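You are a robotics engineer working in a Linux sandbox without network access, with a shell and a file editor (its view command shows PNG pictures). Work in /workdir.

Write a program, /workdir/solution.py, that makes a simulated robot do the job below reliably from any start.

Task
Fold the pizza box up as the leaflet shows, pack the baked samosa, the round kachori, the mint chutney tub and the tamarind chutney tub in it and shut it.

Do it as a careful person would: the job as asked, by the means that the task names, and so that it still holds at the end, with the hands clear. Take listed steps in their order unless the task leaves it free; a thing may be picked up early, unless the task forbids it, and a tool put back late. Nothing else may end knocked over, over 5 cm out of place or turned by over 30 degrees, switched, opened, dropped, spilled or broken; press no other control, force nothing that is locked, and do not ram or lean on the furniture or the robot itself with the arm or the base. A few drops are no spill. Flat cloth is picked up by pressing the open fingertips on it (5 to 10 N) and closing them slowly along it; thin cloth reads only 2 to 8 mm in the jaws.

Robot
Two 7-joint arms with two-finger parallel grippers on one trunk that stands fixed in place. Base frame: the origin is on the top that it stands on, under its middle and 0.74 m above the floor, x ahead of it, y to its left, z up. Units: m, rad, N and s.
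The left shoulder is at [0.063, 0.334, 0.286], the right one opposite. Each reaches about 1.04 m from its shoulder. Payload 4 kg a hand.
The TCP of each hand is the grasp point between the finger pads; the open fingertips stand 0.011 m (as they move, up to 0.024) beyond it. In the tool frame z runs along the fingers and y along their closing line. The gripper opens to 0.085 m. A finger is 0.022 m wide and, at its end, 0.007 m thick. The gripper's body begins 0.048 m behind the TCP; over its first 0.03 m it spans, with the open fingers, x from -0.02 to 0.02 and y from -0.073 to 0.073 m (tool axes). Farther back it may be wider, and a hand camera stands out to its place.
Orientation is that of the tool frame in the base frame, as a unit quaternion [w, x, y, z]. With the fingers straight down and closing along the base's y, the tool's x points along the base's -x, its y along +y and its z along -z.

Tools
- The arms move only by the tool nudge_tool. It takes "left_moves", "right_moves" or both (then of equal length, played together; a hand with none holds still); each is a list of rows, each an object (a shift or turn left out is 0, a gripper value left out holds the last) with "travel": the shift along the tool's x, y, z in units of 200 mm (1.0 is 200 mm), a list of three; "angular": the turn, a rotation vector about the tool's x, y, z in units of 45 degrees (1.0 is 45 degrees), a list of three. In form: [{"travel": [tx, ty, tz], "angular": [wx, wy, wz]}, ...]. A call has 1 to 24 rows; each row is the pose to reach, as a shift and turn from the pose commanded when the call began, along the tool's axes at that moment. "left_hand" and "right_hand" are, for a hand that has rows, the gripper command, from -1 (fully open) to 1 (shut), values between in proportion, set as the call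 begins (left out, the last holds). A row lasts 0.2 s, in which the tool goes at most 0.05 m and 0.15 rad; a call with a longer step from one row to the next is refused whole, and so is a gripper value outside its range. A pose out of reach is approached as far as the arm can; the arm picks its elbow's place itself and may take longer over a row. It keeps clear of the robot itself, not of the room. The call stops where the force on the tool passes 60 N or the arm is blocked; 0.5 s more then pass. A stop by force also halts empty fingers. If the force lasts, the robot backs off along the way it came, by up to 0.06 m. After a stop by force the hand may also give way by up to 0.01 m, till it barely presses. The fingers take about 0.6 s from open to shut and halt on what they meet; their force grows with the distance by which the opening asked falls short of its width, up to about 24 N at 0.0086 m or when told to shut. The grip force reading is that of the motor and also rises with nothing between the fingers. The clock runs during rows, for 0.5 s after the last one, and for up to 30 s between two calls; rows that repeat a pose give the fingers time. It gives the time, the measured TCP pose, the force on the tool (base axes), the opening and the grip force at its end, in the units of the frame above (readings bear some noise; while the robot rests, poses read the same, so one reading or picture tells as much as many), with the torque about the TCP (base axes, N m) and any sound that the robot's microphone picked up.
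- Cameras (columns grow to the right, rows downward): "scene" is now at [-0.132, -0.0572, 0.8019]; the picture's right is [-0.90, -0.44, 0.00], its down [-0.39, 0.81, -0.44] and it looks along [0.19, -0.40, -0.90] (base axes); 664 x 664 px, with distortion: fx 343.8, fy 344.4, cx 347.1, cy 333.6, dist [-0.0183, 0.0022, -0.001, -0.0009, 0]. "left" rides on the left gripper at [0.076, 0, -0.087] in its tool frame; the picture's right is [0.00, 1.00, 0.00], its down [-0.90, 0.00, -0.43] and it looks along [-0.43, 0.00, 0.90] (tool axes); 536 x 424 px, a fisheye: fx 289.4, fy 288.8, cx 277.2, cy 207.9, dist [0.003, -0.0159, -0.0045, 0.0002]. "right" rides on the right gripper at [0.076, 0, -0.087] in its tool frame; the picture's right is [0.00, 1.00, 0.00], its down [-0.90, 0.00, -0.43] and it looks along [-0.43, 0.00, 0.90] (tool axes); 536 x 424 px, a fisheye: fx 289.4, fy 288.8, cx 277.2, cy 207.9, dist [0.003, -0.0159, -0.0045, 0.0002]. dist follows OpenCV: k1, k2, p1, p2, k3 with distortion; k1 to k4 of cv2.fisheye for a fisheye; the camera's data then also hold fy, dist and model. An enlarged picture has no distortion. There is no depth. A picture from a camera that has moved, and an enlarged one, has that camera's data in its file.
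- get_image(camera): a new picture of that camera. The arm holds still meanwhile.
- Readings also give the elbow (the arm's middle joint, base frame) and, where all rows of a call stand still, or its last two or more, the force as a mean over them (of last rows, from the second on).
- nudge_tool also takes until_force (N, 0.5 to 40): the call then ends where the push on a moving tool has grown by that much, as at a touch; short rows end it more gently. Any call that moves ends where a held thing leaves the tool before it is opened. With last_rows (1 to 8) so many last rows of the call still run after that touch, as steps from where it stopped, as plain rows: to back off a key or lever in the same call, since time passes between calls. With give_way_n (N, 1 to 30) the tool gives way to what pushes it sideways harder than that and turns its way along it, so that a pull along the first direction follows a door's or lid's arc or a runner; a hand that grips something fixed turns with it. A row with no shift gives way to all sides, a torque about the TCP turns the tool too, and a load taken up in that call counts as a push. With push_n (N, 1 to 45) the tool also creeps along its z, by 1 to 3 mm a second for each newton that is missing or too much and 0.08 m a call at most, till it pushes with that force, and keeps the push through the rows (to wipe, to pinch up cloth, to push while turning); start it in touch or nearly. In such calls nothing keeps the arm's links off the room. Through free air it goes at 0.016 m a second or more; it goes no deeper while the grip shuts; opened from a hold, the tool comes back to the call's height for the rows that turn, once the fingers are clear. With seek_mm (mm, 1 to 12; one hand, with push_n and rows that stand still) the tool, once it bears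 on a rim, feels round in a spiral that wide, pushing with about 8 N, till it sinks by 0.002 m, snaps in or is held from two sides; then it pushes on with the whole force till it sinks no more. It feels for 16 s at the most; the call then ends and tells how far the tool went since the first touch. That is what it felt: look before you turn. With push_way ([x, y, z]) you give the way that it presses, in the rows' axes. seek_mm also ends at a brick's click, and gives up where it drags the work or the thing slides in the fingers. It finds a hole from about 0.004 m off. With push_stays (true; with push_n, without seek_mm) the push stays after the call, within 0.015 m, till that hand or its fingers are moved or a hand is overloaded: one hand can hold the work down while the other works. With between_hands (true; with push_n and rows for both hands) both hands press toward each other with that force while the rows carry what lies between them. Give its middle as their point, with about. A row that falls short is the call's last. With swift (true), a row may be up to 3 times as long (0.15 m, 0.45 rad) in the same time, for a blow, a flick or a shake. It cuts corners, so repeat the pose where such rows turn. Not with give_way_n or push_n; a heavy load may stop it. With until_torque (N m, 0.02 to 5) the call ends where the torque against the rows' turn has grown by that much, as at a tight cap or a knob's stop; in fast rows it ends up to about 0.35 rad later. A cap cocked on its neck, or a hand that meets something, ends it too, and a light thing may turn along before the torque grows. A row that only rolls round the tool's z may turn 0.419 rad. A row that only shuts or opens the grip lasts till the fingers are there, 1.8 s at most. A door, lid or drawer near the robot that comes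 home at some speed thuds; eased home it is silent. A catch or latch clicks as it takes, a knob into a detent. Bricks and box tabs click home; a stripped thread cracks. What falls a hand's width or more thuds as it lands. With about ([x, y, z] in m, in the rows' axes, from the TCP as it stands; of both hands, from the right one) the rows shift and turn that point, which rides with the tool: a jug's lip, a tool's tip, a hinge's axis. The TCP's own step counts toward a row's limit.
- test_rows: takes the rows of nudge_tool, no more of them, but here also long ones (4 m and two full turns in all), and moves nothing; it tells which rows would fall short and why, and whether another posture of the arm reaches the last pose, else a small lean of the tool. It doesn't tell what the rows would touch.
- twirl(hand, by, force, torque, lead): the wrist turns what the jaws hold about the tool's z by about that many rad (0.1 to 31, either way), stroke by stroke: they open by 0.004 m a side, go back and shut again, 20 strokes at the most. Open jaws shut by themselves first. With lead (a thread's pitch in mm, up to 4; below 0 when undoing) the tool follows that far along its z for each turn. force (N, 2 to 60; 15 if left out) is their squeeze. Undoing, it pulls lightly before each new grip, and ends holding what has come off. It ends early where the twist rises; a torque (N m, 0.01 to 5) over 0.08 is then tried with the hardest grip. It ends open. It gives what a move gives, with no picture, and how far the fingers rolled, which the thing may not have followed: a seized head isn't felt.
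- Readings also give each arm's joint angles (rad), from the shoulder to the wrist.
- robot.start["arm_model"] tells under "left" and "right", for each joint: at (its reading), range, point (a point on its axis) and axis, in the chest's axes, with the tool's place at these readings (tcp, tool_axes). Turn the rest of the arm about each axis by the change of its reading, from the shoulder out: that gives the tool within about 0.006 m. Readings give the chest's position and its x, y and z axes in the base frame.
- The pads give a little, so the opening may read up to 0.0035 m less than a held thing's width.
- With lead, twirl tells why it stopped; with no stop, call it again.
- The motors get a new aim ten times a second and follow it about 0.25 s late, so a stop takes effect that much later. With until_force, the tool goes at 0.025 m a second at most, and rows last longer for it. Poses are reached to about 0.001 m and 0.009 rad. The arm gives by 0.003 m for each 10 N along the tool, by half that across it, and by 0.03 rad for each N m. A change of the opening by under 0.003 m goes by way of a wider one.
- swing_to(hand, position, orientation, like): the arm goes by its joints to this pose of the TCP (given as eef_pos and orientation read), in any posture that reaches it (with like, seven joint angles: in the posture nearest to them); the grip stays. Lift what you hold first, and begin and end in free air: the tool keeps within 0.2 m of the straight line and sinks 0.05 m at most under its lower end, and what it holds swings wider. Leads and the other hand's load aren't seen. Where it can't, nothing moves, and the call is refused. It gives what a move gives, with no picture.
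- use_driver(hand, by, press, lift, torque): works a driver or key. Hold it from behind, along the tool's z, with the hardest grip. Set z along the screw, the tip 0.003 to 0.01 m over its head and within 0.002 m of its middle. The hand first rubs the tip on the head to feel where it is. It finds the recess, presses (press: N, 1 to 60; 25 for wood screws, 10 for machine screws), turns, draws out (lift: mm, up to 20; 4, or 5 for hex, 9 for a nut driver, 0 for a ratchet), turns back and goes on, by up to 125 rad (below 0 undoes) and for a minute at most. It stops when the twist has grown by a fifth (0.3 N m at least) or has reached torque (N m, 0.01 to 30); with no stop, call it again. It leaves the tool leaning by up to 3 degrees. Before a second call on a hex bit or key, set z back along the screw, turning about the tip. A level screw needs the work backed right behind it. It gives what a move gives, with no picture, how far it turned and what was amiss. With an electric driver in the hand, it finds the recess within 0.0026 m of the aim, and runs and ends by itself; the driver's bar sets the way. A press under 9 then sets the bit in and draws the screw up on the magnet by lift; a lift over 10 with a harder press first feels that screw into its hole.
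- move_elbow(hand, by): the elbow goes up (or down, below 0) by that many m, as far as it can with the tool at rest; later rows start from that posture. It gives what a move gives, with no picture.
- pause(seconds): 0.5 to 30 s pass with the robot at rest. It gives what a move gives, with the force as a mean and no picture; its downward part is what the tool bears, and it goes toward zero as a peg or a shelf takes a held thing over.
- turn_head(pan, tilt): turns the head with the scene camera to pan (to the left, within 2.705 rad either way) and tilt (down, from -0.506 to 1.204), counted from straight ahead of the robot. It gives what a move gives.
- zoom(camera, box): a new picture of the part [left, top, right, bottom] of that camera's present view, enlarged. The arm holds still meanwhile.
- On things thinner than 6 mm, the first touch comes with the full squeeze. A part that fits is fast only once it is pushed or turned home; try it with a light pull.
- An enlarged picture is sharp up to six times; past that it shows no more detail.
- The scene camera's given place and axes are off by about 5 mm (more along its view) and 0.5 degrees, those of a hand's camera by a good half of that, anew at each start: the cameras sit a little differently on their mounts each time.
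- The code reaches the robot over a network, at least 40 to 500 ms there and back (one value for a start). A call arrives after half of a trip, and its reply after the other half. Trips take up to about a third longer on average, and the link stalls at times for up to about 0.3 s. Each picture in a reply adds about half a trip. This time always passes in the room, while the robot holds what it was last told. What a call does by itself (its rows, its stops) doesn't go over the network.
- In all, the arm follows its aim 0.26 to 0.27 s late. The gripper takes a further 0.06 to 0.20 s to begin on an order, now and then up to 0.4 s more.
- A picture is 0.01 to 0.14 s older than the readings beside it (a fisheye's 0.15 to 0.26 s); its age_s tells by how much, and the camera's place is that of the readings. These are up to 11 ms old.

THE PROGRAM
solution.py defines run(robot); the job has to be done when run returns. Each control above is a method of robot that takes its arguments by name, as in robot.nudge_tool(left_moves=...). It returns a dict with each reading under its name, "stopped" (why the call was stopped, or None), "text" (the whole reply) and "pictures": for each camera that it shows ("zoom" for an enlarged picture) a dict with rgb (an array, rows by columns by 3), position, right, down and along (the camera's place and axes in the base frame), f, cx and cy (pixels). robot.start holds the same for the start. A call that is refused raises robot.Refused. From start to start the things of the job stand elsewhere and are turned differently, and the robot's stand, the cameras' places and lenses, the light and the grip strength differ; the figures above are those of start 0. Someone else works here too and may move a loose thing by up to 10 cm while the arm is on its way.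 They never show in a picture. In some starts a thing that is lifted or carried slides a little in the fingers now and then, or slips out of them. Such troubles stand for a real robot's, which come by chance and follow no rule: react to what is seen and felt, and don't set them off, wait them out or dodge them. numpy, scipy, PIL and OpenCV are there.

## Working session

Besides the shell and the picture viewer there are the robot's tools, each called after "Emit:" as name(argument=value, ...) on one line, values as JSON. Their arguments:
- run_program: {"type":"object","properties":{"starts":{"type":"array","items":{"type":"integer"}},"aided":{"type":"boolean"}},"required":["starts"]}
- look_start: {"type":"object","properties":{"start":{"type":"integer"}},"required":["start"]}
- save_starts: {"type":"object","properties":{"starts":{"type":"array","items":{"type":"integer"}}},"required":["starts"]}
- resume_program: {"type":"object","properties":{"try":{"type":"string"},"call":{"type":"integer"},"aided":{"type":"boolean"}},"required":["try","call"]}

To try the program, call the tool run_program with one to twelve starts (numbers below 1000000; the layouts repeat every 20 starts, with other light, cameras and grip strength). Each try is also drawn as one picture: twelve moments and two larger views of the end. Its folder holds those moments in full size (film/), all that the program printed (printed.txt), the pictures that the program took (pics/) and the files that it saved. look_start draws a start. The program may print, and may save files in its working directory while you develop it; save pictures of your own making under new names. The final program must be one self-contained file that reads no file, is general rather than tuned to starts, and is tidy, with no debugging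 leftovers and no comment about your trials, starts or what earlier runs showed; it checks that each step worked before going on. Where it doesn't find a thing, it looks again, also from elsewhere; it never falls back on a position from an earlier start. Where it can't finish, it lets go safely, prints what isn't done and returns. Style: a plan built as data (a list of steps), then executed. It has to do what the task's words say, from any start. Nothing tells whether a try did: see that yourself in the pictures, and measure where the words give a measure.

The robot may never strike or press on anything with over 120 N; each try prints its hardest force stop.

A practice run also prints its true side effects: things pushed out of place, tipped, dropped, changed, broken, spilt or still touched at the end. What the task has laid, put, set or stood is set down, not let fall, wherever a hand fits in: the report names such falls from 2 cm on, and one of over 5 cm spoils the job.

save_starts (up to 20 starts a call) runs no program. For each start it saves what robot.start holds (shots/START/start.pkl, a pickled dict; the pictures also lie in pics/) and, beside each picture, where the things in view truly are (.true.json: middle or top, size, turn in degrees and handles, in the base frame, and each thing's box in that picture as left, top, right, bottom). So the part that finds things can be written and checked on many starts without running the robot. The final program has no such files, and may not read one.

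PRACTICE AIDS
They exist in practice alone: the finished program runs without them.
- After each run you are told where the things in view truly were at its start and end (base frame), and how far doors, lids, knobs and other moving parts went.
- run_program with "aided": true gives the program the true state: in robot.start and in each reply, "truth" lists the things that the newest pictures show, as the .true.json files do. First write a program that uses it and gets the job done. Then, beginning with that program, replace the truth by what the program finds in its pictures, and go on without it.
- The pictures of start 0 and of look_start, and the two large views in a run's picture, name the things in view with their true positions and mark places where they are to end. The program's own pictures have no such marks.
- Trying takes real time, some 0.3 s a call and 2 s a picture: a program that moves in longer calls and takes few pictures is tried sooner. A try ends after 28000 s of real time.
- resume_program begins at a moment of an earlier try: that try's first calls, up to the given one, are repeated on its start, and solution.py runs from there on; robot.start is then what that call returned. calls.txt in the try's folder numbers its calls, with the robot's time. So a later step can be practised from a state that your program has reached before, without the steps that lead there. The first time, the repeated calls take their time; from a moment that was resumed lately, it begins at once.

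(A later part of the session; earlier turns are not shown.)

```bash
cd /workdir; cat dev/src/50_plan.py dev/src/70_schedule.py
```

```text
# ---------------------------------------------------------------- choosing hands and routes

Choice = namedtuple("Choice", "score hand style poses balls")
Stance = namedtuple("Stance", "pose joints balls")
Move = namedtuple("Move", "hand rows width")
APART = 0.02                     # the least gap between the two arms
SNUG = 0.005                     # the least gap between an arm and anything else
ROOMY = 0.03                     # a gap beyond which more room is of no use
HIGH = 0.34                      # a TCP at this height is clear of everything on the counter
LIFTING = 5                      # rows that stand for the lifting of an elbow


class Ways:
    """The ways for a hand to do something: path(*style) for all combinations of styles (value: cost)."""

    def __init__(self, path, styles, width=0.0):
        self.styles, self.width = list(itertools.product(*styles)), width
        self.costs = np.array([sum(options[value] for options, value in zip(styles, style)) for style in self.styles])
        self.poses = np.array([path(*style) for style in self.styles])
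        knuckles = hand_at(self.poses, width)[..., 4:, 2] - hand_balls(width)[4:, 3]
        self.room = knuckles.min((1, 2)) + 0.012

    def avoiding(self, boxes, touched=(), slack=0.0, first_ball=0):
        """Keep the hand off all panels of these boxes but the touched ones."""
        centres, radii = hand_at(self.poses, self.width)[..., first_ball:, :], hand_balls(self.width)[first_ball:, 3]
        for box in boxes:
            self.room = np.minimum(self.room, (box.distance(centres, touched) - radii).min((1, 2)) + slack)
        return self


@functools.cache
def rests(hand):
    """Ways for a hand to wait high up on its own side."""
    spots = {(0.42, 0.30): 0, (0.38, 0.55): 0.01, (0.25, 0.72): 0.02, (0.08, 0.82): 0.03, (0.50, 0.12): 0, (0.30, 0.08): 0.01}
    return Ways(lambda spot, yaw: [shift(spot[0], SIDE[hand] * spot[1], HIGH) @ rz(yaw) @ DOWN], [spots, dict.fromkeys((0, 90, 180, 270), 0)])


def crossings(start, goal, height, bow):
    """Rows up to a height, across in a bow away from the robot, and down, with the wrist turning either way."""
    top = [raised(pose, max(0, height - pose[2, 3])) for pose in (start, goal)]
    for turns in (0, -np.sign(wrap(lean_and_yaw(goal)[1] - lean_and_yaw(start)[1]))):
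        across = line(*top, 0.036 if bow else 0.046, turns)
        arch = bow * np.sin(np.linspace(0, np.pi, len(across) + 1))[1:]
        yield ((line(start, top[0]) if top[0][2, 3] > start[2, 3] else [])
               + [shift(out) @ pose for out, pose in zip(arch, across)]
               + (line(top[1], goal) if top[1][2, 3] > goal[2, 3] else []))


class Planner:
    """Finds which hand does what, and collision-free routes there."""

    def __init__(self, rig, scene):
        self.rig, self.scene, self.failed = rig, scene, Counter()

    def room(self, hand, balls, skip=()):
        """Least gap of each posture (..., b, 4) from the robot's body, the clutter and the snacks."""
        gap = (self.scene.distance(balls[..., :3], skip) - balls[..., 3]).min(-1)
        for fixed, near in ((np.r_[TRUNK, self.rig.arms[OTHER[hand]].stub], 2), (self.rig.arms[hand].stub, 10)):
            moving = balls[..., :-near, :]
            gap = np.minimum(gap, gaps(moving.reshape(-1, *moving.shape[-2:]), fixed[None]).reshape(gap.shape))
        return gap

    def rank(self, hand, ways, origin=np.eye(4), skip=(), keep=12, allowed=None, within=np.inf):
        """The best of the ways, laid out from an origin, that this hand can reach with room to spare.

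        Ways like those that were frowned on count for less.
        """
        arm, poses = self.rig.arms[hand], origin @ ways.poses
        elbows, spare = arm.elbow_up(poses)
        spare = np.minimum(spare, (within - norm((tips(poses) - arm.shoulder)[..., :2], axis=-1)) / 4).min(1)
        fit = np.flatnonzero((spare > 0.005) & (ways.room > SNUG) & (allowed(poses) if allowed else True))
        if not len(fit):
            return []
        balls = arm.balls(poses[fit], elbows[fit], ways.width)
        room = np.minimum(self.room(hand, balls, skip).min(1), ways.room[fit])
        costs = ways.costs[fit] + [0.012 * self.failed[hand, ways.styles[i][-2:]] for i in fit]
        scores = np.minimum(room, ROOMY) + np.minimum(spare[fit], ROOMY) / 2 - costs
        return [Choice(scores[i], hand, ways.styles[fit[i]], poses[fit[i]], balls[i])
                for i in np.argsort(-scores) if room[i] > SNUG][:keep]

    def frown_on(self, *choices):
        self.failed.update((choice.hand, choice.style[-2:]) for choice in choices)

    def pair(self, fold, origin, skip=()):
        """The best (score, worker's choice, holder's choice) that go together, or None."""
        def off_the_brink(poses):
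            low = tips(poses)[..., 2] < 0.008
            return ~(low & (np.abs(self.scene.inland(tips(poses)) + 0.017) < 0.018)).any(1)

        def supported(poses):
            return self.scene.inland(tips(poses[:, -1])) > fold.footing

        found = []
        for hand in HANDS:
            workers = self.rank(hand, fold.work, origin, skip, 12, off_the_brink, fold.ranges[0])
            holders = workers and self.rank(OTHER[hand], fold.holds, origin, skip, 120, supported, fold.ranges[1])
            if holders:
                bodies = np.array([choice.balls[-1] for choice in holders])
                for worker in workers:
                    apart = gaps(worker.balls[fold.together], bodies).min(0) - APART
                    found += [(worker.score + holder.score + min(gap, ROOMY), worker, holder) for holder, gap in zip(holders, apart) if gap > 0]
        return max(found, key=lambda pair: pair[0], default=None)

    def stances(self):
        return {hand: Stance(self.rig.aim[hand], self.rig.joints(hand), self.rig.balls(hand)) for hand in HANDS}

    def route(self, stances, hand, poses, width, load=0.0):
        """Moves of one hand to poses[0], after which the other poses can follow, and the stances then; or None.

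        The elbow is lifted after each move. load is how far something held hangs below the TCP.
        """
        start, goal, side = stances[hand].pose, poses[0], SIDE[hand]
        arches = ((0, 0), (0.16, 0), (0.16, 0.12), (0.23, 0), (0.23, 0.12), (0.30, 0), (0.30, 0.12), (0.38, 0))
        direct = [rows for height, bow in arches for rows in crossings(start, goal, height, bow)]
        asides = [shift(*step) @ start for step in (-0.1 * start[:3, 2], (0, 0.12 * side, 0.04), (0.1, 0.05 * side, 0.04))]
        devious = [line(start, aside) + rows for aside in asides for height in (0.16, 0.32) for rows in crossings(aside, goal, height, 0)]
        tries = (self.best_route(stances, hand, [np.array_split(rows + [goal] * (legs - len(rows)), legs) for rows in routes], poses, width, load)
                 for routes, legs in ((direct, 1), (direct[:8] + devious, 2), (direct, 5)))
        return next(filter(None, tries), None)

    def best_route(self, stances, hand, routes, poses, width, load):
        arm, goal = self.rig.arms[hand], poses[0]
        lengths = [max(map(len, legs)) + LIFTING for legs in zip(*routes)]
        count, lifting = sum(lengths), [end - row - 1 for end in np.cumsum(lengths) for row in range(LIFTING)]
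        paths = np.array([[leg[min(row, len(leg) - 1)] for leg, length in zip(legs, lengths) for row in range(length)]
                          + through(goal, poses[1:], 0.1) for legs in routes])
        joints, elbows, misses = arm.follow(stances[hand].joints, paths, lifting)
        balls = arm.balls(paths, elbows, width)
        moving = balls[:, :count]
        cargo = paths[:, :count, :3, 3] - (0, 0, load / 2)
        gap = np.minimum(self.room(hand, moving), (self.scene.box.distance(moving[..., :3]) - moving[..., 3]).min(-1))
        gap = np.minimum(gap, np.minimum(self.scene.box.distance(cargo), self.scene.distance(cargo)) - 1.2 * load)
        apart = gaps(balls.reshape(-1, *balls.shape[2:]), stances[OTHER[hand]].balls[None]).reshape(len(routes), -1)
        apart -= APART + np.minimum(apart[:, :1] - APART - 0.012, 0) * (np.arange(apart.shape[1]) < 3)
        tight_ends = [least - 0.012 + 0.15 * norm(paths[:, :count, :3, 3] - end[:3, 3], axis=-1)
                      for least, end in ((gap[:, :1], stances[hand].pose), (gap[:, -1:].clip(0), goal))]
        gap = np.minimum(gap - np.minimum(*tight_ends).clip(None, 0), apart[:, :count] + 0.004).clip(None, ROOMY)
        slack = (arm.limits[:, 1] - np.abs(joints))[..., [0, 2, 4, 6]].min(2)
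        bent_back = (joints[:, count - 1:, 5].min(1) < 0.05) & (stances[hand].joints[5] > 0)
        good = ((misses.max(1) < 0.004) & (gap.min(1) > 0.008) & (apart.min(1) > -0.004) & ~bent_back
                & (slack[:, count - 1:].min(1) > 0.15) & (np.abs(np.diff(joints, axis=1)).max((1, 2)) < 0.5))
        if not good.any():
            return None
        merit = (np.sort(gap, axis=1)[:, :4].mean(1) + 0.02 * np.minimum(slack.min(1), 0.5)
                 - [0.0004 * sum(map(len, legs)) for legs in routes])
        best = np.argmax(np.where(good, merit, -np.inf))
        after = Stance(poses[-1], joints[best, -1], balls[best, -1])
        return [Move(hand, list(leg), None if load else width) for leg in routes[best]], {**stances, hand: after}

    def retreats(self, stances, hand, ways, origin=np.eye(4), keep_off=(), least_rows=0):
        """Routes to the best of some poses in free air that are clear of the other arm and of the balls to keep off."""
        others = np.r_[stances[OTHER[hand]].balls, np.reshape(keep_off, (-1, 4))]

        def merit(choice):
            rows = len(line(stances[hand].pose, choice.poses[0]))
            return choice.score + 0.04 * SIDE[hand] * choice.poses[0][1, 3] - 0.0008 * rows - (rows < least_rows)

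        choices = [choice for choice in self.rank(hand, ways, origin, keep=None) if gaps(choice.balls, others[None]).min() > APART + 0.03]
        return filter(None, (self.route(stances, hand, choice.poses, 0.0) for choice in sorted(choices, key=merit)[:-7:-1]))

    def approaches(self, stances, choice, width, load=0.0):
        """Moves that bring a hand to the start of its choice, the other making way if it has to, and the stances after."""
        other = OTHER[choice.hand]
        starts = [([], stances)] * bool(gaps(choice.balls, stances[other].balls[None]).min() > APART - 0.01)
        for aside, before in itertools.chain(starts, itertools.islice(self.retreats(stances, other, rests(other), keep_off=choice.balls), 2)):
            found = self.route(before, choice.hand, choice.poses, width, load)
            if found:
                yield aside + found[0], found[1]

    def can_swing(self, hand, posture):
        """Whether a hand can go by its joints to another posture without coming near anything."""
        arm = self.rig.arms[hand]
        poses, points, _ = arm.forward(np.linspace(self.rig.joints(hand), posture, 12))
        balls = arm.balls(poses, points[:, 3], self.rig.opening(hand))
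        return min(self.room(hand, balls).min(), (self.scene.box.distance(balls[..., :3]) - balls[..., 3]).min(),
                   gaps(balls, self.rig.balls(OTHER[hand])[None]).min()) > ROOMY


# ---------------------------------------------------------------- moving things about

SLANTS = {0: 0, 15: 0.002, -15: 0.002, 30: 0.006, -30: 0.006}
WALL_GRIP = 0.04                 # opening with which the jaws come down over a wall
GRASP, HOVER = 0.027, 0.09       # height of the TCP at a snack, and how far above that a snack is carried
LOOSE, LOAD = 0.066, 0.03        # opening that frees a snack, and how far a snack hangs below the TCP


@functools.cache
def fingertip(turn, tilt):
    return shift(y=0.06, z=CARD) @ presser(turn, tilt)


@functools.cache
def wall_grip(side, lean, flip):
    return shift(side * 0.093, 0, 0.022) @ rx(lean) @ shift(z=tip_length(0)) @ rz(90 * flip) @ DOWN


def walls_up(box):
    return {side: 0 for side, name in ((1, "right side"), (-1, "left side")) if box.angles[name] > 70}


def effort(start, goal):
    return norm(goal[:2, 3] - start[:2, 3]) + 0.002 * abs(wrap(heading(goal) - heading(start)))


def track(start, goal, count):
    """The poses of a thing that slides straight from start to goal."""
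    turn, travel = wrap(heading(goal) - heading(start)), goal[:3, 3] - start[:3, 3]
    return np.array([shift(*start[:3, 3] + s * travel) @ rz(heading(start) + s * turn) for s in np.linspace(0, 1, count)])


def slide_ways(box, goal):
    """Ways to slide the box: by a wall in the jaws or, while it is flat, under the fingertips."""
    stops = np.array([raised(box.pose, 0.08), *track(box.pose, goal, 5), raised(goal, 0.08)])
    if walls_up(box):
        return Ways(lambda *style: stops @ wall_grip(*style), [walls_up(box), LEANS, FLIPS], WALL_GRIP)
    return Ways(lambda *style: stops @ fingertip(*style), [TURNS, SLANTS])


def jaw_ways(spot, turns, width, box):
    """Ways for the jaws to come down on a spot and go up again."""
    def path(turn, tilt):
        return [spot @ shift(z=GRASP + z) @ turns[turn] @ ry(tilt) @ DOWN for z in (HOVER, 0, HOVER)]

    ways = Ways(path, [dict.fromkeys(range(len(turns)), 0), {tilt: 3 * cost for tilt, cost in SLANTS.items()}], width)
    return ways.avoiding([box], ["floor"], slack=0.008)


ROUND_GRASPS = [rz(turn) for turn in range(0, 360, 45)]
CORNER_GRASPS = [rz(corner) @ shift(0.004) @ rz(turn) for corner in (0, 120, 240) for turn in (90, -90)]


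# ---------------------------------------------------------------- the plan

Step = namedtuple("Step", "stage kind name")
PLAN = [                         # the steps of one stage may come in any order; those without a kind pack a snack
    Step(1, Side, "left side"), Step(1, Side, "right side"),
    Step(2, Ear, "left front ear"), Step(2, Ear, "right front ear"),
    Step(2, Ear, "left back ear"), Step(2, Ear, "right back ear"),
    Step(3, Front, "front wall"),
    Step(4, FirmEar, "left back ear"), Step(4, FirmEar, "right back ear"),
    Step(5, Lid, "back wall"),
    Step(6, Wing, "left wing"), Step(6, Wing, "right wing"), Step(6, LidFlap, "flap"),
    Step(7, None, "baked samosa"), Step(8, None, "round kachori"),
    Step(9, None, "mint chutney tub"), Step(10, None, "tamarind chutney tub"),
    Step(11, Shut, "lid"),
]
SLOTS = {name: shift(0.036 * x, 0.036 * y, CARD) for name, (x, y) in zip(SNACKS, ((-1, 1), (1, -1), (1, 1), (-1, -1)))}

Visit = namedtuple("Visit", "merit legs pose steps zone")
Mishap = namedtuple("Mishap", "step pose")


def gap_to(zone, places):
    """How far places on the counter are from a zone of discs (x, y, radius)."""
    return (cdist(places[..., :2], zone[:, :2]) - zone[:, 2]).min(1)


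def footprint(points):
    return np.c_[points[:, :2], np.full(len(points), 0.02)]


class Scheduler:
    """Works out where the box has to lie for each step. It leaves the snacks out of account: they can be moved."""

    def __init__(self, planner):
        self.planner, self.scene, self.mishaps = planner, planner.scene, []
        self.columns = np.array([TRUNK[0, :2]] + [arm.shoulder[:2] for arm in planner.rig.arms.values()])
        wanted = {step: step.kind(step.name, {}).outcomes[0] for step in PLAN if step.kind}
        self.folds = {step: step.kind(step.name, [item for other in wanted for item in wanted[other].items()
                                                  if other != step and other.stage <= step.stage]) for step in wanted}
        self.puts = [jaw_ways(slot, ROUND_GRASPS[1::2], LOOSE, self.folds[PLAN[-1]].box) for slot in SLOTS.values()]

    def clearance(self, points, poses):
        """How far the box's points are, at each pose, from the clutter, the robot's columns and from toppling off.

        Card that lies flat passes under the columns.
        """
        placed = points @ poses[:, :3, :3].swapaxes(1, 2) + poses[:, None, :3, 3]
        columns = norm(placed[:, points[:, 2] > 0.008, None, :2] - self.columns, axis=-1).min(1, initial=1) - 0.055
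        footing = np.minimum(self.scene.inland(poses[:, :3, 3]) - 0.04, self.scene.inland(placed.mean(1)) - 0.03)
        return np.c_[self.scene.clutter(placed).min(1), columns, footing]

    def can_slide(self, box, goal):
        gap = self.clearance(box.shape(), track(box.pose, goal, int(effort(box.pose, goal) / 0.015) + 2))
        if (gap < np.minimum(0.008, gap[0] - 0.003)).any():
            return False
        ways = slide_ways(box, goal)
        return any(choice.score > 0.02 for hand in HANDS for choice in self.planner.rank(hand, ways, skip=SNACKS, keep=1))

    def places(self, box):
        """Places that the box can be slid to, the nearest first, as (effort, poses on the way). Flat, it is not turned."""
        dice = np.random.default_rng(len(self.mishaps))
        count, turn = (2000, 120) if walls_up(box) else (6000, 0)
        scatter = dice.normal(size=(count, 3)) * dice.uniform(0.05, 1, (count, 1)) * (0.3, 0.5, turn)
        poses = np.array([shift(x, y) @ box.pose @ rz(turn) for x, y, turn in scatter])
        poses = np.concatenate([part[self.clearance(box.shape(), part).min(1) > 0.012] for part in np.array_split(poses, 10)])
        _, spread = np.unique(np.round(np.c_[poses[:, :2, 3] / 0.025, poses[:, :2, 0] * 5]), axis=0, return_index=True)
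        tree = [(0.0, [box.pose])]
        yield tree[0]
        for pose in sorted(poses[spread], key=lambda pose: effort(box.pose, pose)):
            links = sorted((spent + 0.15 + effort(way[-1], pose), effort(way[-1], pose), i) for i, (spent, way) in enumerate(tree))
            for spent, _, i in links[:3] + sorted(links[3:], key=lambda link: link[1])[:2]:
                if self.can_slide(Box(tree[i][1][-1], box.angles), pose):
                    tree.append((spent, tree[i][1] + [pose]))
                    yield tree[-1]
                    break

    def prospect(self, step, pose):
        """How well a step can be done with the box at this pose, and the zone that has to be free of snacks for it."""
        fold = self.folds[step]
        pair = self.clearance(fold.bulk, pose[None]).min() > 0.004 and self.planner.pair(fold, pose, SNACKS)
        if not pair:
            return -1, None
        score, worker, holder = pair
        for ways in self.puts * (step.kind is Shut):
            score = min(score, 3 * max([put.score for hand in HANDS for put in self.planner.rank(hand, ways, pose, SNACKS)], default=-1))
        balls = np.r_[worker.balls.reshape(-1, 4), holder.balls.reshape(-1, 4)]
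        zone = np.r_[footprint(place(pose, fold.bulk)), balls[balls[:, 2] - balls[:, 3] < 0.05][:, [0, 1, 3]]]
        return score - 0.025 * sum(mishap.step == step and effort(mishap.pose, pose) < 0.05 for mishap in self.mishaps), zone

    def visit(self, box, spent, way, todo, least):
        """What can be done after the box has been slid this way: as many of the next steps as score enough."""
        steps, scores, zones = [], [], []
        for _, stage in itertools.groupby(todo, key=lambda step: step.stage):
            stage = list(stage)
            for step in stage:
                score, zone = self.prospect(step, way[-1])
                if score > least:
                    steps, scores, zones = steps + [step], scores + [score], zones + [zone]
            if not set(stage) <= set(steps):
                break
        if not steps:
            return None
        zones += [footprint(place(pose, box.shape())) for leg in zip(way, way[1:])
                  for pose in track(*leg, int(effort(*leg) / 0.04) + 2)]
        zone = np.concatenate(zones)
        snacks = np.array([pose[:2, 3] for pose in self.scene.snacks.values()])
        merit = (len(steps) + 10 * np.mean(scores) + 10 * min(scores) - spent * (2 if walls_up(box) else 4)
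                 - 0.3 * (gap_to(zone, snacks) < 0.045).sum() - (gap_to(zone, self.columns) < 0.035).sum())
        return Visit(merit, way[1:], way[-1], steps, zone)

    def schedule(self, todo):
        """The visits that get these steps done. The snacks are packed where the box is going to be shut."""
        box, visits, folds = self.scene.box, [], [step for step in todo if step.kind]
        while folds:
            for least in (0.055, 0.0):
                found = filter(None, (self.visit(box, spent, way, folds, least) for spent, way in self.places(box)))
                visit = max(itertools.islice(found, 25), key=lambda visit: visit.merit, default=None)
                if visit:
                    break
            else:
                if visits:
                    return visits
                raise Failed(f"there is no place where the hands can work on the {folds[0].name}")
            box = Box(visit.pose, box.angles)
            for step in visit.steps:
                box = box.folded(self.folds[step].outcomes[0])
            folds = [step for step in folds if step not in visit.steps]
            visits.append(visit._replace(steps=[step for step in todo if step in visit.steps or not (step.kind or folds)]))
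        return visits

    def transfers(self, name, start, goal):
        """(score, pick, put) for the ways to take a snack from start to goal, the best first."""
        grasps = CORNER_GRASPS if name == "baked samosa" else ROUND_GRASPS
        ends = jaw_ways(start, grasps, OPEN, self.scene.box), jaw_ways(goal, ROUND_GRASPS, LOOSE, self.scene.box)
        found = []
        for hand in HANDS:
            picks, puts = [self.planner.rank(hand, ways, skip=[name], keep=40) for ways in ends]
            found += [(pick.score + put.score - 0.01 * effort(pick.poses[0], put.poses[0]), pick, put)
                      for pick in picks for put in puts if pick.style[1] == put.style[1]]
        return sorted(found, key=lambda transfer: -transfer[0])

    def free_spots(self, name, zones, slot):
        """Spots to put a snack aside on, the best first: outside as many zones as may be, and within reach of its slot."""
        scene, start = self.scene, self.scene.snacks[name]
        spots = GROUND[::3, ::3].reshape(-1, 3)
        spots = spots[(scene.inland(spots) > 0.05) & (scene.distance(spots + (0, 0, 0.02), [name]) > 0.06)
                      & (cdist(spots[:, :2], self.columns).min(1) > 0.11) & (spots[:, 0] > 0.03)
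                      & (norm(spots - start[:3, 3], axis=1) < 1.3)
                      & (gap_to(np.r_[zones[0], footprint(scene.box.points())], spots) > 0.06)]
        costs = (norm(spots - start[:3, 3], axis=1) + norm(spots - slot[:3, 3], axis=1)
                 + sum(0.5 * (gap_to(zone, spots) < 0.06) for zone in zones))
        found, relays = [], 0
        for i in np.argsort(costs):
            there = all(norm(spots[i] - spots[j]) > 0.05 for _, j in found) and self.transfers(name, start, shift(*spots[i]))
            if there:
                onward = self.transfers(name, shift(*spots[i]), slot)
                found.append((10 * there[0][0] + (10 * onward[0][0] if onward else -2) - costs[i], i))
                relays += bool(onward)
            if relays == 8 or len(found) == 30:
                break
        return [shift(*spots[i]) for _, i in sorted(found, reverse=True)]
```

```bash
cd /workdir; cat dev/src/80_job.py
```

```text
# ---------------------------------------------------------------- looking

@functools.cache
def views(turns=(0, 180)):
    """Ways to point a hand at the box, in the box's frame. The picture's long side should lie along the box."""
    def path(bearing, tilt, turn, skew):
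        return [shift(y=0.06) @ rz(bearing) @ ry(tilt) @ rz(turn + skew - bearing) @ shift(z=0.3) @ DOWN]

    return Ways(path, [dict.fromkeys(range(0, 360, 45), 0), {12: 0, 24: 0.002, 36: 0.008, 48: 0.02},
                       dict.fromkeys(turns, 0), {0: 0, 30: 0.003, -30: 0.003, 60: 0.01, -60: 0.01}])


class Observer:
    """Moves the hands through free air and keeps the scene up to date."""

    def __init__(self, robot):
        self.rig, self.scene = Rig(robot), Scene()
        self.planner = Planner(self.rig, self.scene)
        self.fixes, self.greys = {camera: np.zeros(6) for camera in HANDS + ("scene",)}, {}

    @property
    def box(self):
        return self.scene.box

    def travel(self, moves):
        rig = self.rig
        for hand, rows, width in moves:
            rig.go(hand, rows + rows[-1:] * 2, width, stride=0.05)
            self.unwind(hand)
            lift = rig.arms[hand].elbow_up(rig.pose(hand)[None])[0][0] - rig.elbow(hand)
            if norm(lift) > 0.04 and not Arm.is_wound(rig.joints(hand)):
                rig.call("move_elbow", hand=hand, by=float(lift[2] + 0.01))

    def unwind(self, hand):
        rig, posture = self.rig, Arm.unwound(self.rig.joints(hand))
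        if norm(posture - rig.joints(hand)) > 1 and rig.laden != hand and rig.aim[hand][2, 3] > 0.18 and self.planner.can_swing(hand, posture):
            rig.swing(hand, posture)

    def reach(self, choices, width):
        """Bring a hand to the start of the best choice that there is a route to, and return that choice."""
        for choice in sorted(choices, key=lambda choice: -choice.score):
            for moves, _ in self.planner.approaches(self.planner.stances(), choice, width):
                self.travel(moves)
                return choice
        return None

    def stand_back(self, hand, keep_off=(), least_rows=0):
        """Take a hand to a view of the box, or else aside. Tells whether it has the view."""
        planner = self.planner
        for rise in (0.08, 0.12, 0):
            stances = planner.stances()
            view = next(planner.retreats(stances, hand, views(), self.box.pose, keep_off, least_rows), None)
            found = view or next(planner.retreats(stances, hand, rests(hand), keep_off=keep_off), None)
            higher = not found and rise and planner.route(stances, hand, [raised(stances[hand].pose, rise)], 0.0)
            self.travel((found or higher or [[]])[0])
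            if not higher:
                return bool(view)

    def photo(self, camera):
        robot = np.concatenate([balls for hand in HANDS for balls in (self.rig.balls(hand), self.rig.arms[hand].stub)])
        photo = Photo(self.rig.picture(camera), camera, robot, self.fixes[camera])
        return photo.develop(self.greys[camera]) if camera in self.greys else photo

    def sweep_head(self):
        for pan in sorted((-1.3, 0, 1.3), key=lambda pan: abs(pan - np.sign(self.rig.reading["head pan, tilt"][0]))):
            self.rig.call("turn_head", pan=pan, tilt=1.1)
            yield self.photo("scene")

    def sweep_hands(self, x, turn):
        for y in (0.12, 0.36, 0.6, 0.85):
            for hand in HANDS:
                ways = Ways(lambda flip: [shift(x, SIDE[hand] * y, HIGH) @ rz(turn + flip) @ DOWN], [{0: 0, 180: 0.05}])
                if self.reach(self.planner.rank(hand, ways), 0.0):
                    yield self.photo(hand)

    def develop(self, photos, counter):
        for camera in {photo.camera for photo in photos} - set(self.greys):
            self.greys[camera] = grey_of([photo for photo in photos if photo.camera == camera], counter)
        return [photo.develop(self.greys[photo.camera]) for photo in photos]

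    def survey(self):
        """Find the counter, the flat box, the snacks and everything that is in the way."""
        scene, close = self.scene, []
        for hand in HANDS:
            self.travel([Move(hand, [raised(self.rig.aim[hand], max(0, HIGH - self.rig.aim[hand][2, 3]))], 0.0)])
        wide = self.develop(list(self.sweep_head()), level_grid((0.15, 0), 0.25, CELL, 0))
        scene.find_counter(wide)
        for x, turn in ((0.33, 180), (0.3, 0), (0.55, 180)):
            close += self.develop(list(self.sweep_hands(x, turn)), GROUND[scene.bare])
            scene.snacks = spot_snacks(wide + close)
            missing = [name for name in SNACKS if name not in scene.snacks] + ["box"] * (not scene.find_blank(close))
            if not missing:
                return scene.carve(wide + close + list(self.sweep_head()))
        raise Failed("not in sight: " + ", ".join(missing))

    def calibrate(self):
        """Both hands look at the flat box from both sides, which tells how their cameras sit."""
        photos = []
        for hand in HANDS:
            for turn in (0, 180):
                if self.reach(self.planner.rank(hand, views((turn,)), self.box.pose), 0.0):
                    photos.append(self.photo(hand))
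        self.scene.box = refine(photos, self.box, {}, calibrate=True) if photos else self.box

    def look(self, outcomes=({},)):
        """Fit the box to what the hands see, from other places if need be, and note snacks that have moved."""
        for _ in range(3):
            photos = [self.photo(hand) for hand in HANDS]
            box = fit_box(photos, self.box, outcomes)
            if agreement(photos, box) > 0.5:
                self.scene.move_box(box)
                return self.scene.move_snacks(spot_snacks(photos))
            for hand in HANDS:
                self.stand_back(hand, least_rows=4)
        raise Failed("the box is not in sight")

    def look_for(self, name):
        """Look for a snack from above where it was, then all along the counter."""
        ways = Ways(lambda turn: [self.scene.snacks[name] @ shift(z=HIGH) @ rz(turn) @ DOWN], [TURNS])
        choice = self.reach([choice for hand in HANDS for choice in self.planner.rank(hand, ways)], 0.0)
        for photo in itertools.chain([self.photo(choice.hand)] if choice else [], self.sweep_hands(0.33, 180)):
            if name in self.scene.move_snacks(spot_snacks([photo]), lost=name):
                return
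        raise Failed(f"the {name} is not in sight")


# ---------------------------------------------------------------- the job

SETBACKS = 20                    # how many failed attempts the job puts up with


class Job(Observer):
    """Carries the plan out. Each action checks its own result and raises Failed if it went wrong."""

    def __init__(self, robot):
        super().__init__(robot)
        self.scheduler, self.todo = Scheduler(self.planner), list(PLAN)
        self.calibrated = self.forewarned = False

    def work(self):
        while self.todo:
            visits = self.scheduler.schedule(self.todo)
            try:
                while visits:
                    self.pay(visits)
                    visits.pop(0)
            except Failed as error:
                print("Setback:", error)
                self.scheduler.mishaps.append(Mishap(next(step for step in visits[0].steps if step.kind and step in self.todo), visits[0].pose))
                if len(self.scheduler.mishaps) > SETBACKS:
                    raise
                self.let_go()
                for hand in HANDS:
                    self.stand_back(hand)
                self.look()

    def pay(self, visits):
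        """Make the first of the visits: clear its zone, slide the box there and do its steps."""
        zones, last = [visit.zone for visit in visits], visits[-1].pose
        for name, pose in list(self.scene.snacks.items()):
            if gap_to(zones[0], pose[None, :3, 3])[0] < 0.045 and not self.scene.is_packed(name):
                self.put_aside(name, zones, last @ SLOTS[name])
        for pose in visits[0].legs:
            self.slide(pose)
        if not self.calibrated:
            self.calibrate()
            self.calibrated = True
        for step in visits[0].steps:
            self.fold(step) if step.kind else self.pack(step.name, zones)
            self.todo.remove(step)
            self.planner.failed.clear()

    def let_go(self):
        """Set down what a hand still carries, and lift the hands out of the work."""
        for hand in sorted(HANDS, key=lambda hand: abs(self.rig.force(hand)[2])):
            self.withdraw(hand)

    def withdraw(self, hand):
        rig = self.rig
        if rig.laden == hand:
            rig.move(hand, [raised(rig.aim[hand], GRASP - 0.003 - rig.aim[hand][2, 3])], until_force=4)
            rig.laden = None
        if rig.aim[hand][2, 3] < 0.13:
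            if rig.squeezing(hand):
                rig.move(hand, [rig.aim[hand]], rig.opening(hand) + 0.02)
            rig.move(hand, [raised(rig.aim[hand], 0.14 - rig.aim[hand][2, 3])], stride=0.025)

    def check_box(self, hand):
        """A last look from close by, in case the box was moved while the hand was on its way."""
        self.forewarned = not self.forewarned and has_moved(self.photo(hand), self.box, np.r_[self.scene.snack_balls(), TRUNK + (0, 0, 0, 0.02)])
        if self.forewarned:
            raise Failed("the box is not where it was")

    def slide(self, goal):
        """Slide the box to a pose. Under the fingertips it slips, so it takes more than one stroke."""
        rig, gain = self.rig, 1.3
        for _ in range(7):
            start, gripped = self.box.pose, bool(walls_up(self.box))
            miss = goal[:3, 3] - start[:3, 3]
            if (effort(start, goal) if gripped else norm(miss)) < 0.012:
                return
            stroke = unit(miss) * min(gain * norm(miss), 0.22)
            ways = slide_ways(self.box, goal if gripped else shift(*stroke) @ start)
            choice = self.reach([choice for hand in HANDS for choice in self.planner.rank(hand, ways, keep=6)], ways.width)
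            if not choice:
                raise Failed("no hand can slide the box")
            self.check_box(choice.hand)
            hand, (_, *way, above) = choice.hand, choice.poses
            if gripped:
                rig.go(hand, way[:1], stride=0.03)
                rig.go(hand, way[:1], 0.0)
                rig.go(hand, way[1:], stride=0.02)
                rig.go(hand, way[-1:], WALL_GRIP)
                rig.go(hand, [above])
                self.scene.move_box(Box(goal, self.box.angles))
            else:
                rig.go(hand, [raised(way[0], z) for z in (0.01, -0.005, -0.005)], stride=0.025)
                rig.go(hand, [raised(pose, -0.005) for pose in way[1:]], stride=0.012)
                rig.go(hand, [raised(way[-1], 0.004), above])
                self.scene.move_box(self.box.moved(shift(*stroke / gain)))
            self.stand_back(hand)
            self.look()
            gain = np.clip(norm(stroke) / (norm(self.box.pose[:3, 3] - start[:3, 3]) + 1e-3), 1.1, 1.8)
        raise Failed("the box did not slide into place")

    def team_up(self, fold):
        """Choices for the working and the holding hand, and the moves that bring each to its start."""
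        planner, resting = self.planner, self.box
        for _, worker, holder in itertools.islice(iter(lambda: planner.pair(fold, resting.pose), None), 14):
            for to_hold, stances in itertools.islice(planner.approaches(planner.stances(), holder, 0.0), 2):
                self.scene.box = fold.held.moved(resting.pose)
                found = planner.route(stances, worker.hand, worker.poses, 0.0)
                self.scene.box = resting
                if found:
                    return worker, holder, to_hold, found[0]
                planner.frown_on(worker)
            planner.frown_on(holder)
        raise Failed(f"the hands have no room to fold the {fold.name}")

    def fold(self, step):
        fold, resting = step.kind(step.name, self.box.angles), self.box
        work, hold, to_hold, to_work = self.team_up(fold)
        worker, holder = Grip(self.rig, work, resting.pose), Grip(self.rig, hold, resting.pose)
        self.travel(to_hold)
        self.check_box(holder.hand)
        self.scene.box, self.rig.heard, in_view = fold.held.moved(resting.pose), "", False
        try:
            fold.take_hold(holder)
            self.travel(to_work)
            fold.tighten(holder)
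            fold.make(worker, holder)
            self.scene.box = self.box.folded(fold.outcomes[0])
            in_view = self.stand_back(worker.hand, hold.balls)
        except Failed as error:
            print("Setback:", error)
            self.withdraw(worker.hand)
        self.scene.box = resting.folded(fold.outcomes[0])
        holder.leave()
        for hand in [holder.hand] + [worker.hand] * (not in_view):
            self.stand_back(hand)
        self.scene.box = resting
        self.look(fold.outcomes)
        if not fold.is_made(self.box.angles):
            self.planner.frown_on(work, hold)
            self.todo = [other for other in PLAN if other in self.todo or other.kind is fold.remedy]
            raise Failed(f"the {step.name} did not stay folded")

    def pack(self, name, zones):
        """Put a snack in its slot, by way of a spot on the counter if no hand reaches both."""
        slot = self.box.pose @ SLOTS[name]
        if not self.scene.is_packed(name):
            if not self.plan_transfer(name, slot):
                self.put_aside(name, zones, slot)
            self.transfer(name, slot)

    def put_aside(self, name, zones, slot):
        spot = next((spot for spot in self.scheduler.free_spots(name, zones, slot)[:6] if self.plan_transfer(name, spot)), None)
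        if spot is None:
            raise Failed(f"there is no free spot for the {name}")
        self.transfer(name, spot)

    def plan_transfer(self, name, goal):
        """The pick and the put for taking a snack to the goal, and the moves that lead to each; or None."""
        planner, transfers = self.planner, self.scheduler.transfers(name, self.scene.snacks[name], goal)
        for hand in dict.fromkeys(pick.hand for _, pick, _ in transfers):
            for _, pick, put in [transfer for transfer in transfers if transfer[1].hand == hand][:40:8]:
                for fetch, stances in itertools.islice(planner.approaches(planner.stances(), pick, OPEN), 2):
                    for carry, _ in planner.approaches(stances, put, LOOSE, LOAD):
                        return pick, put, fetch, carry
        return None

    def transfer(self, name, goal):
        """Pick a snack up and set it down on the goal."""
        rig, scene = self.rig, self.scene
        for _ in range(4):
            known, planned = scene.snacks[name], self.plan_transfer(name, goal)
            if not planned:
                raise Failed(f"no hand can move the {name}")
            pick, put, fetch, carry = planned
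            self.travel(fetch)
            if name not in scene.move_snacks(spot_snacks([self.photo(pick.hand)], known[:3, 3], 0.16)):
                self.look_for(name)
                continue
            seen = scene.snacks[name]
            turn = wrap(3 * (heading(seen) - heading(known))) / 3 * (name == "baked samosa")
            if effort(known, shift(*seen[:3, 3]) @ rz(heading(known) + turn / 3)) < 0.02:
                break
        else:
            raise Failed(f"the {name} is not where it was seen")
        hand, grasp = pick.hand, shift(*seen[:3, 3]) @ rz(turn) @ shift(*-known[:3, 3]) @ pick.poses[1]
        rig.go(hand, [raised(grasp, 0.035)], stride=0.03)
        if rig.touch(hand, grasp, 12):
            raise Failed(f"the fingers met something beside the {name}")
        rig.go(hand, [grasp], 0.0)
        self.check_grip(hand, name)
        rig.laden = hand
        try:
            rig.go(hand, [raised(grasp, HOVER)], stride=0.03)
            self.check_grip(hand, name)
            self.travel(next(self.planner.approaches(self.planner.stances(), put, LOOSE, LOAD), [carry])[0])
            rig.go(hand, [raised(put.poses[1], 0.015)], stride=0.025)
            self.check_grip(hand, name)
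        except Failed:
            scene.snacks[name] = shift(*rig.pose(hand)[:2, 3])
            raise
        rig.touch(hand, raised(put.poses[1], -0.002), 3)
        rig.laden, scene.snacks[name] = None, goal
        rig.go(hand, [rig.aim[hand]], rig.opening(hand) + 0.014)
        rig.go(hand, put.poses[2:], stride=0.03)
        scene.move_snacks(spot_snacks([self.photo(hand)], goal[:3, 3], 0.1))
        if effort(goal, shift(*scene.snacks[name][:3, 3]) @ rz(heading(goal))) > 0.03:
            raise Failed(f"the {name} is not where it was set down")

    def check_grip(self, hand, name):
        if not 0.035 < self.rig.opening(hand) < 0.062:
            raise Failed(f"the {name} is not in the jaws")


def run(robot):
    job = Job(robot)
    try:
        job.survey()
        job.work()
        print("The box is folded, packed and shut.")
    except (Failed, robot.Refused) as error:
        job.let_go()
        print(f"Stopped: {error}. Not done:", ", ".join(("fold the " if step.kind else "pack the ") + step.name for step in job.todo))
```

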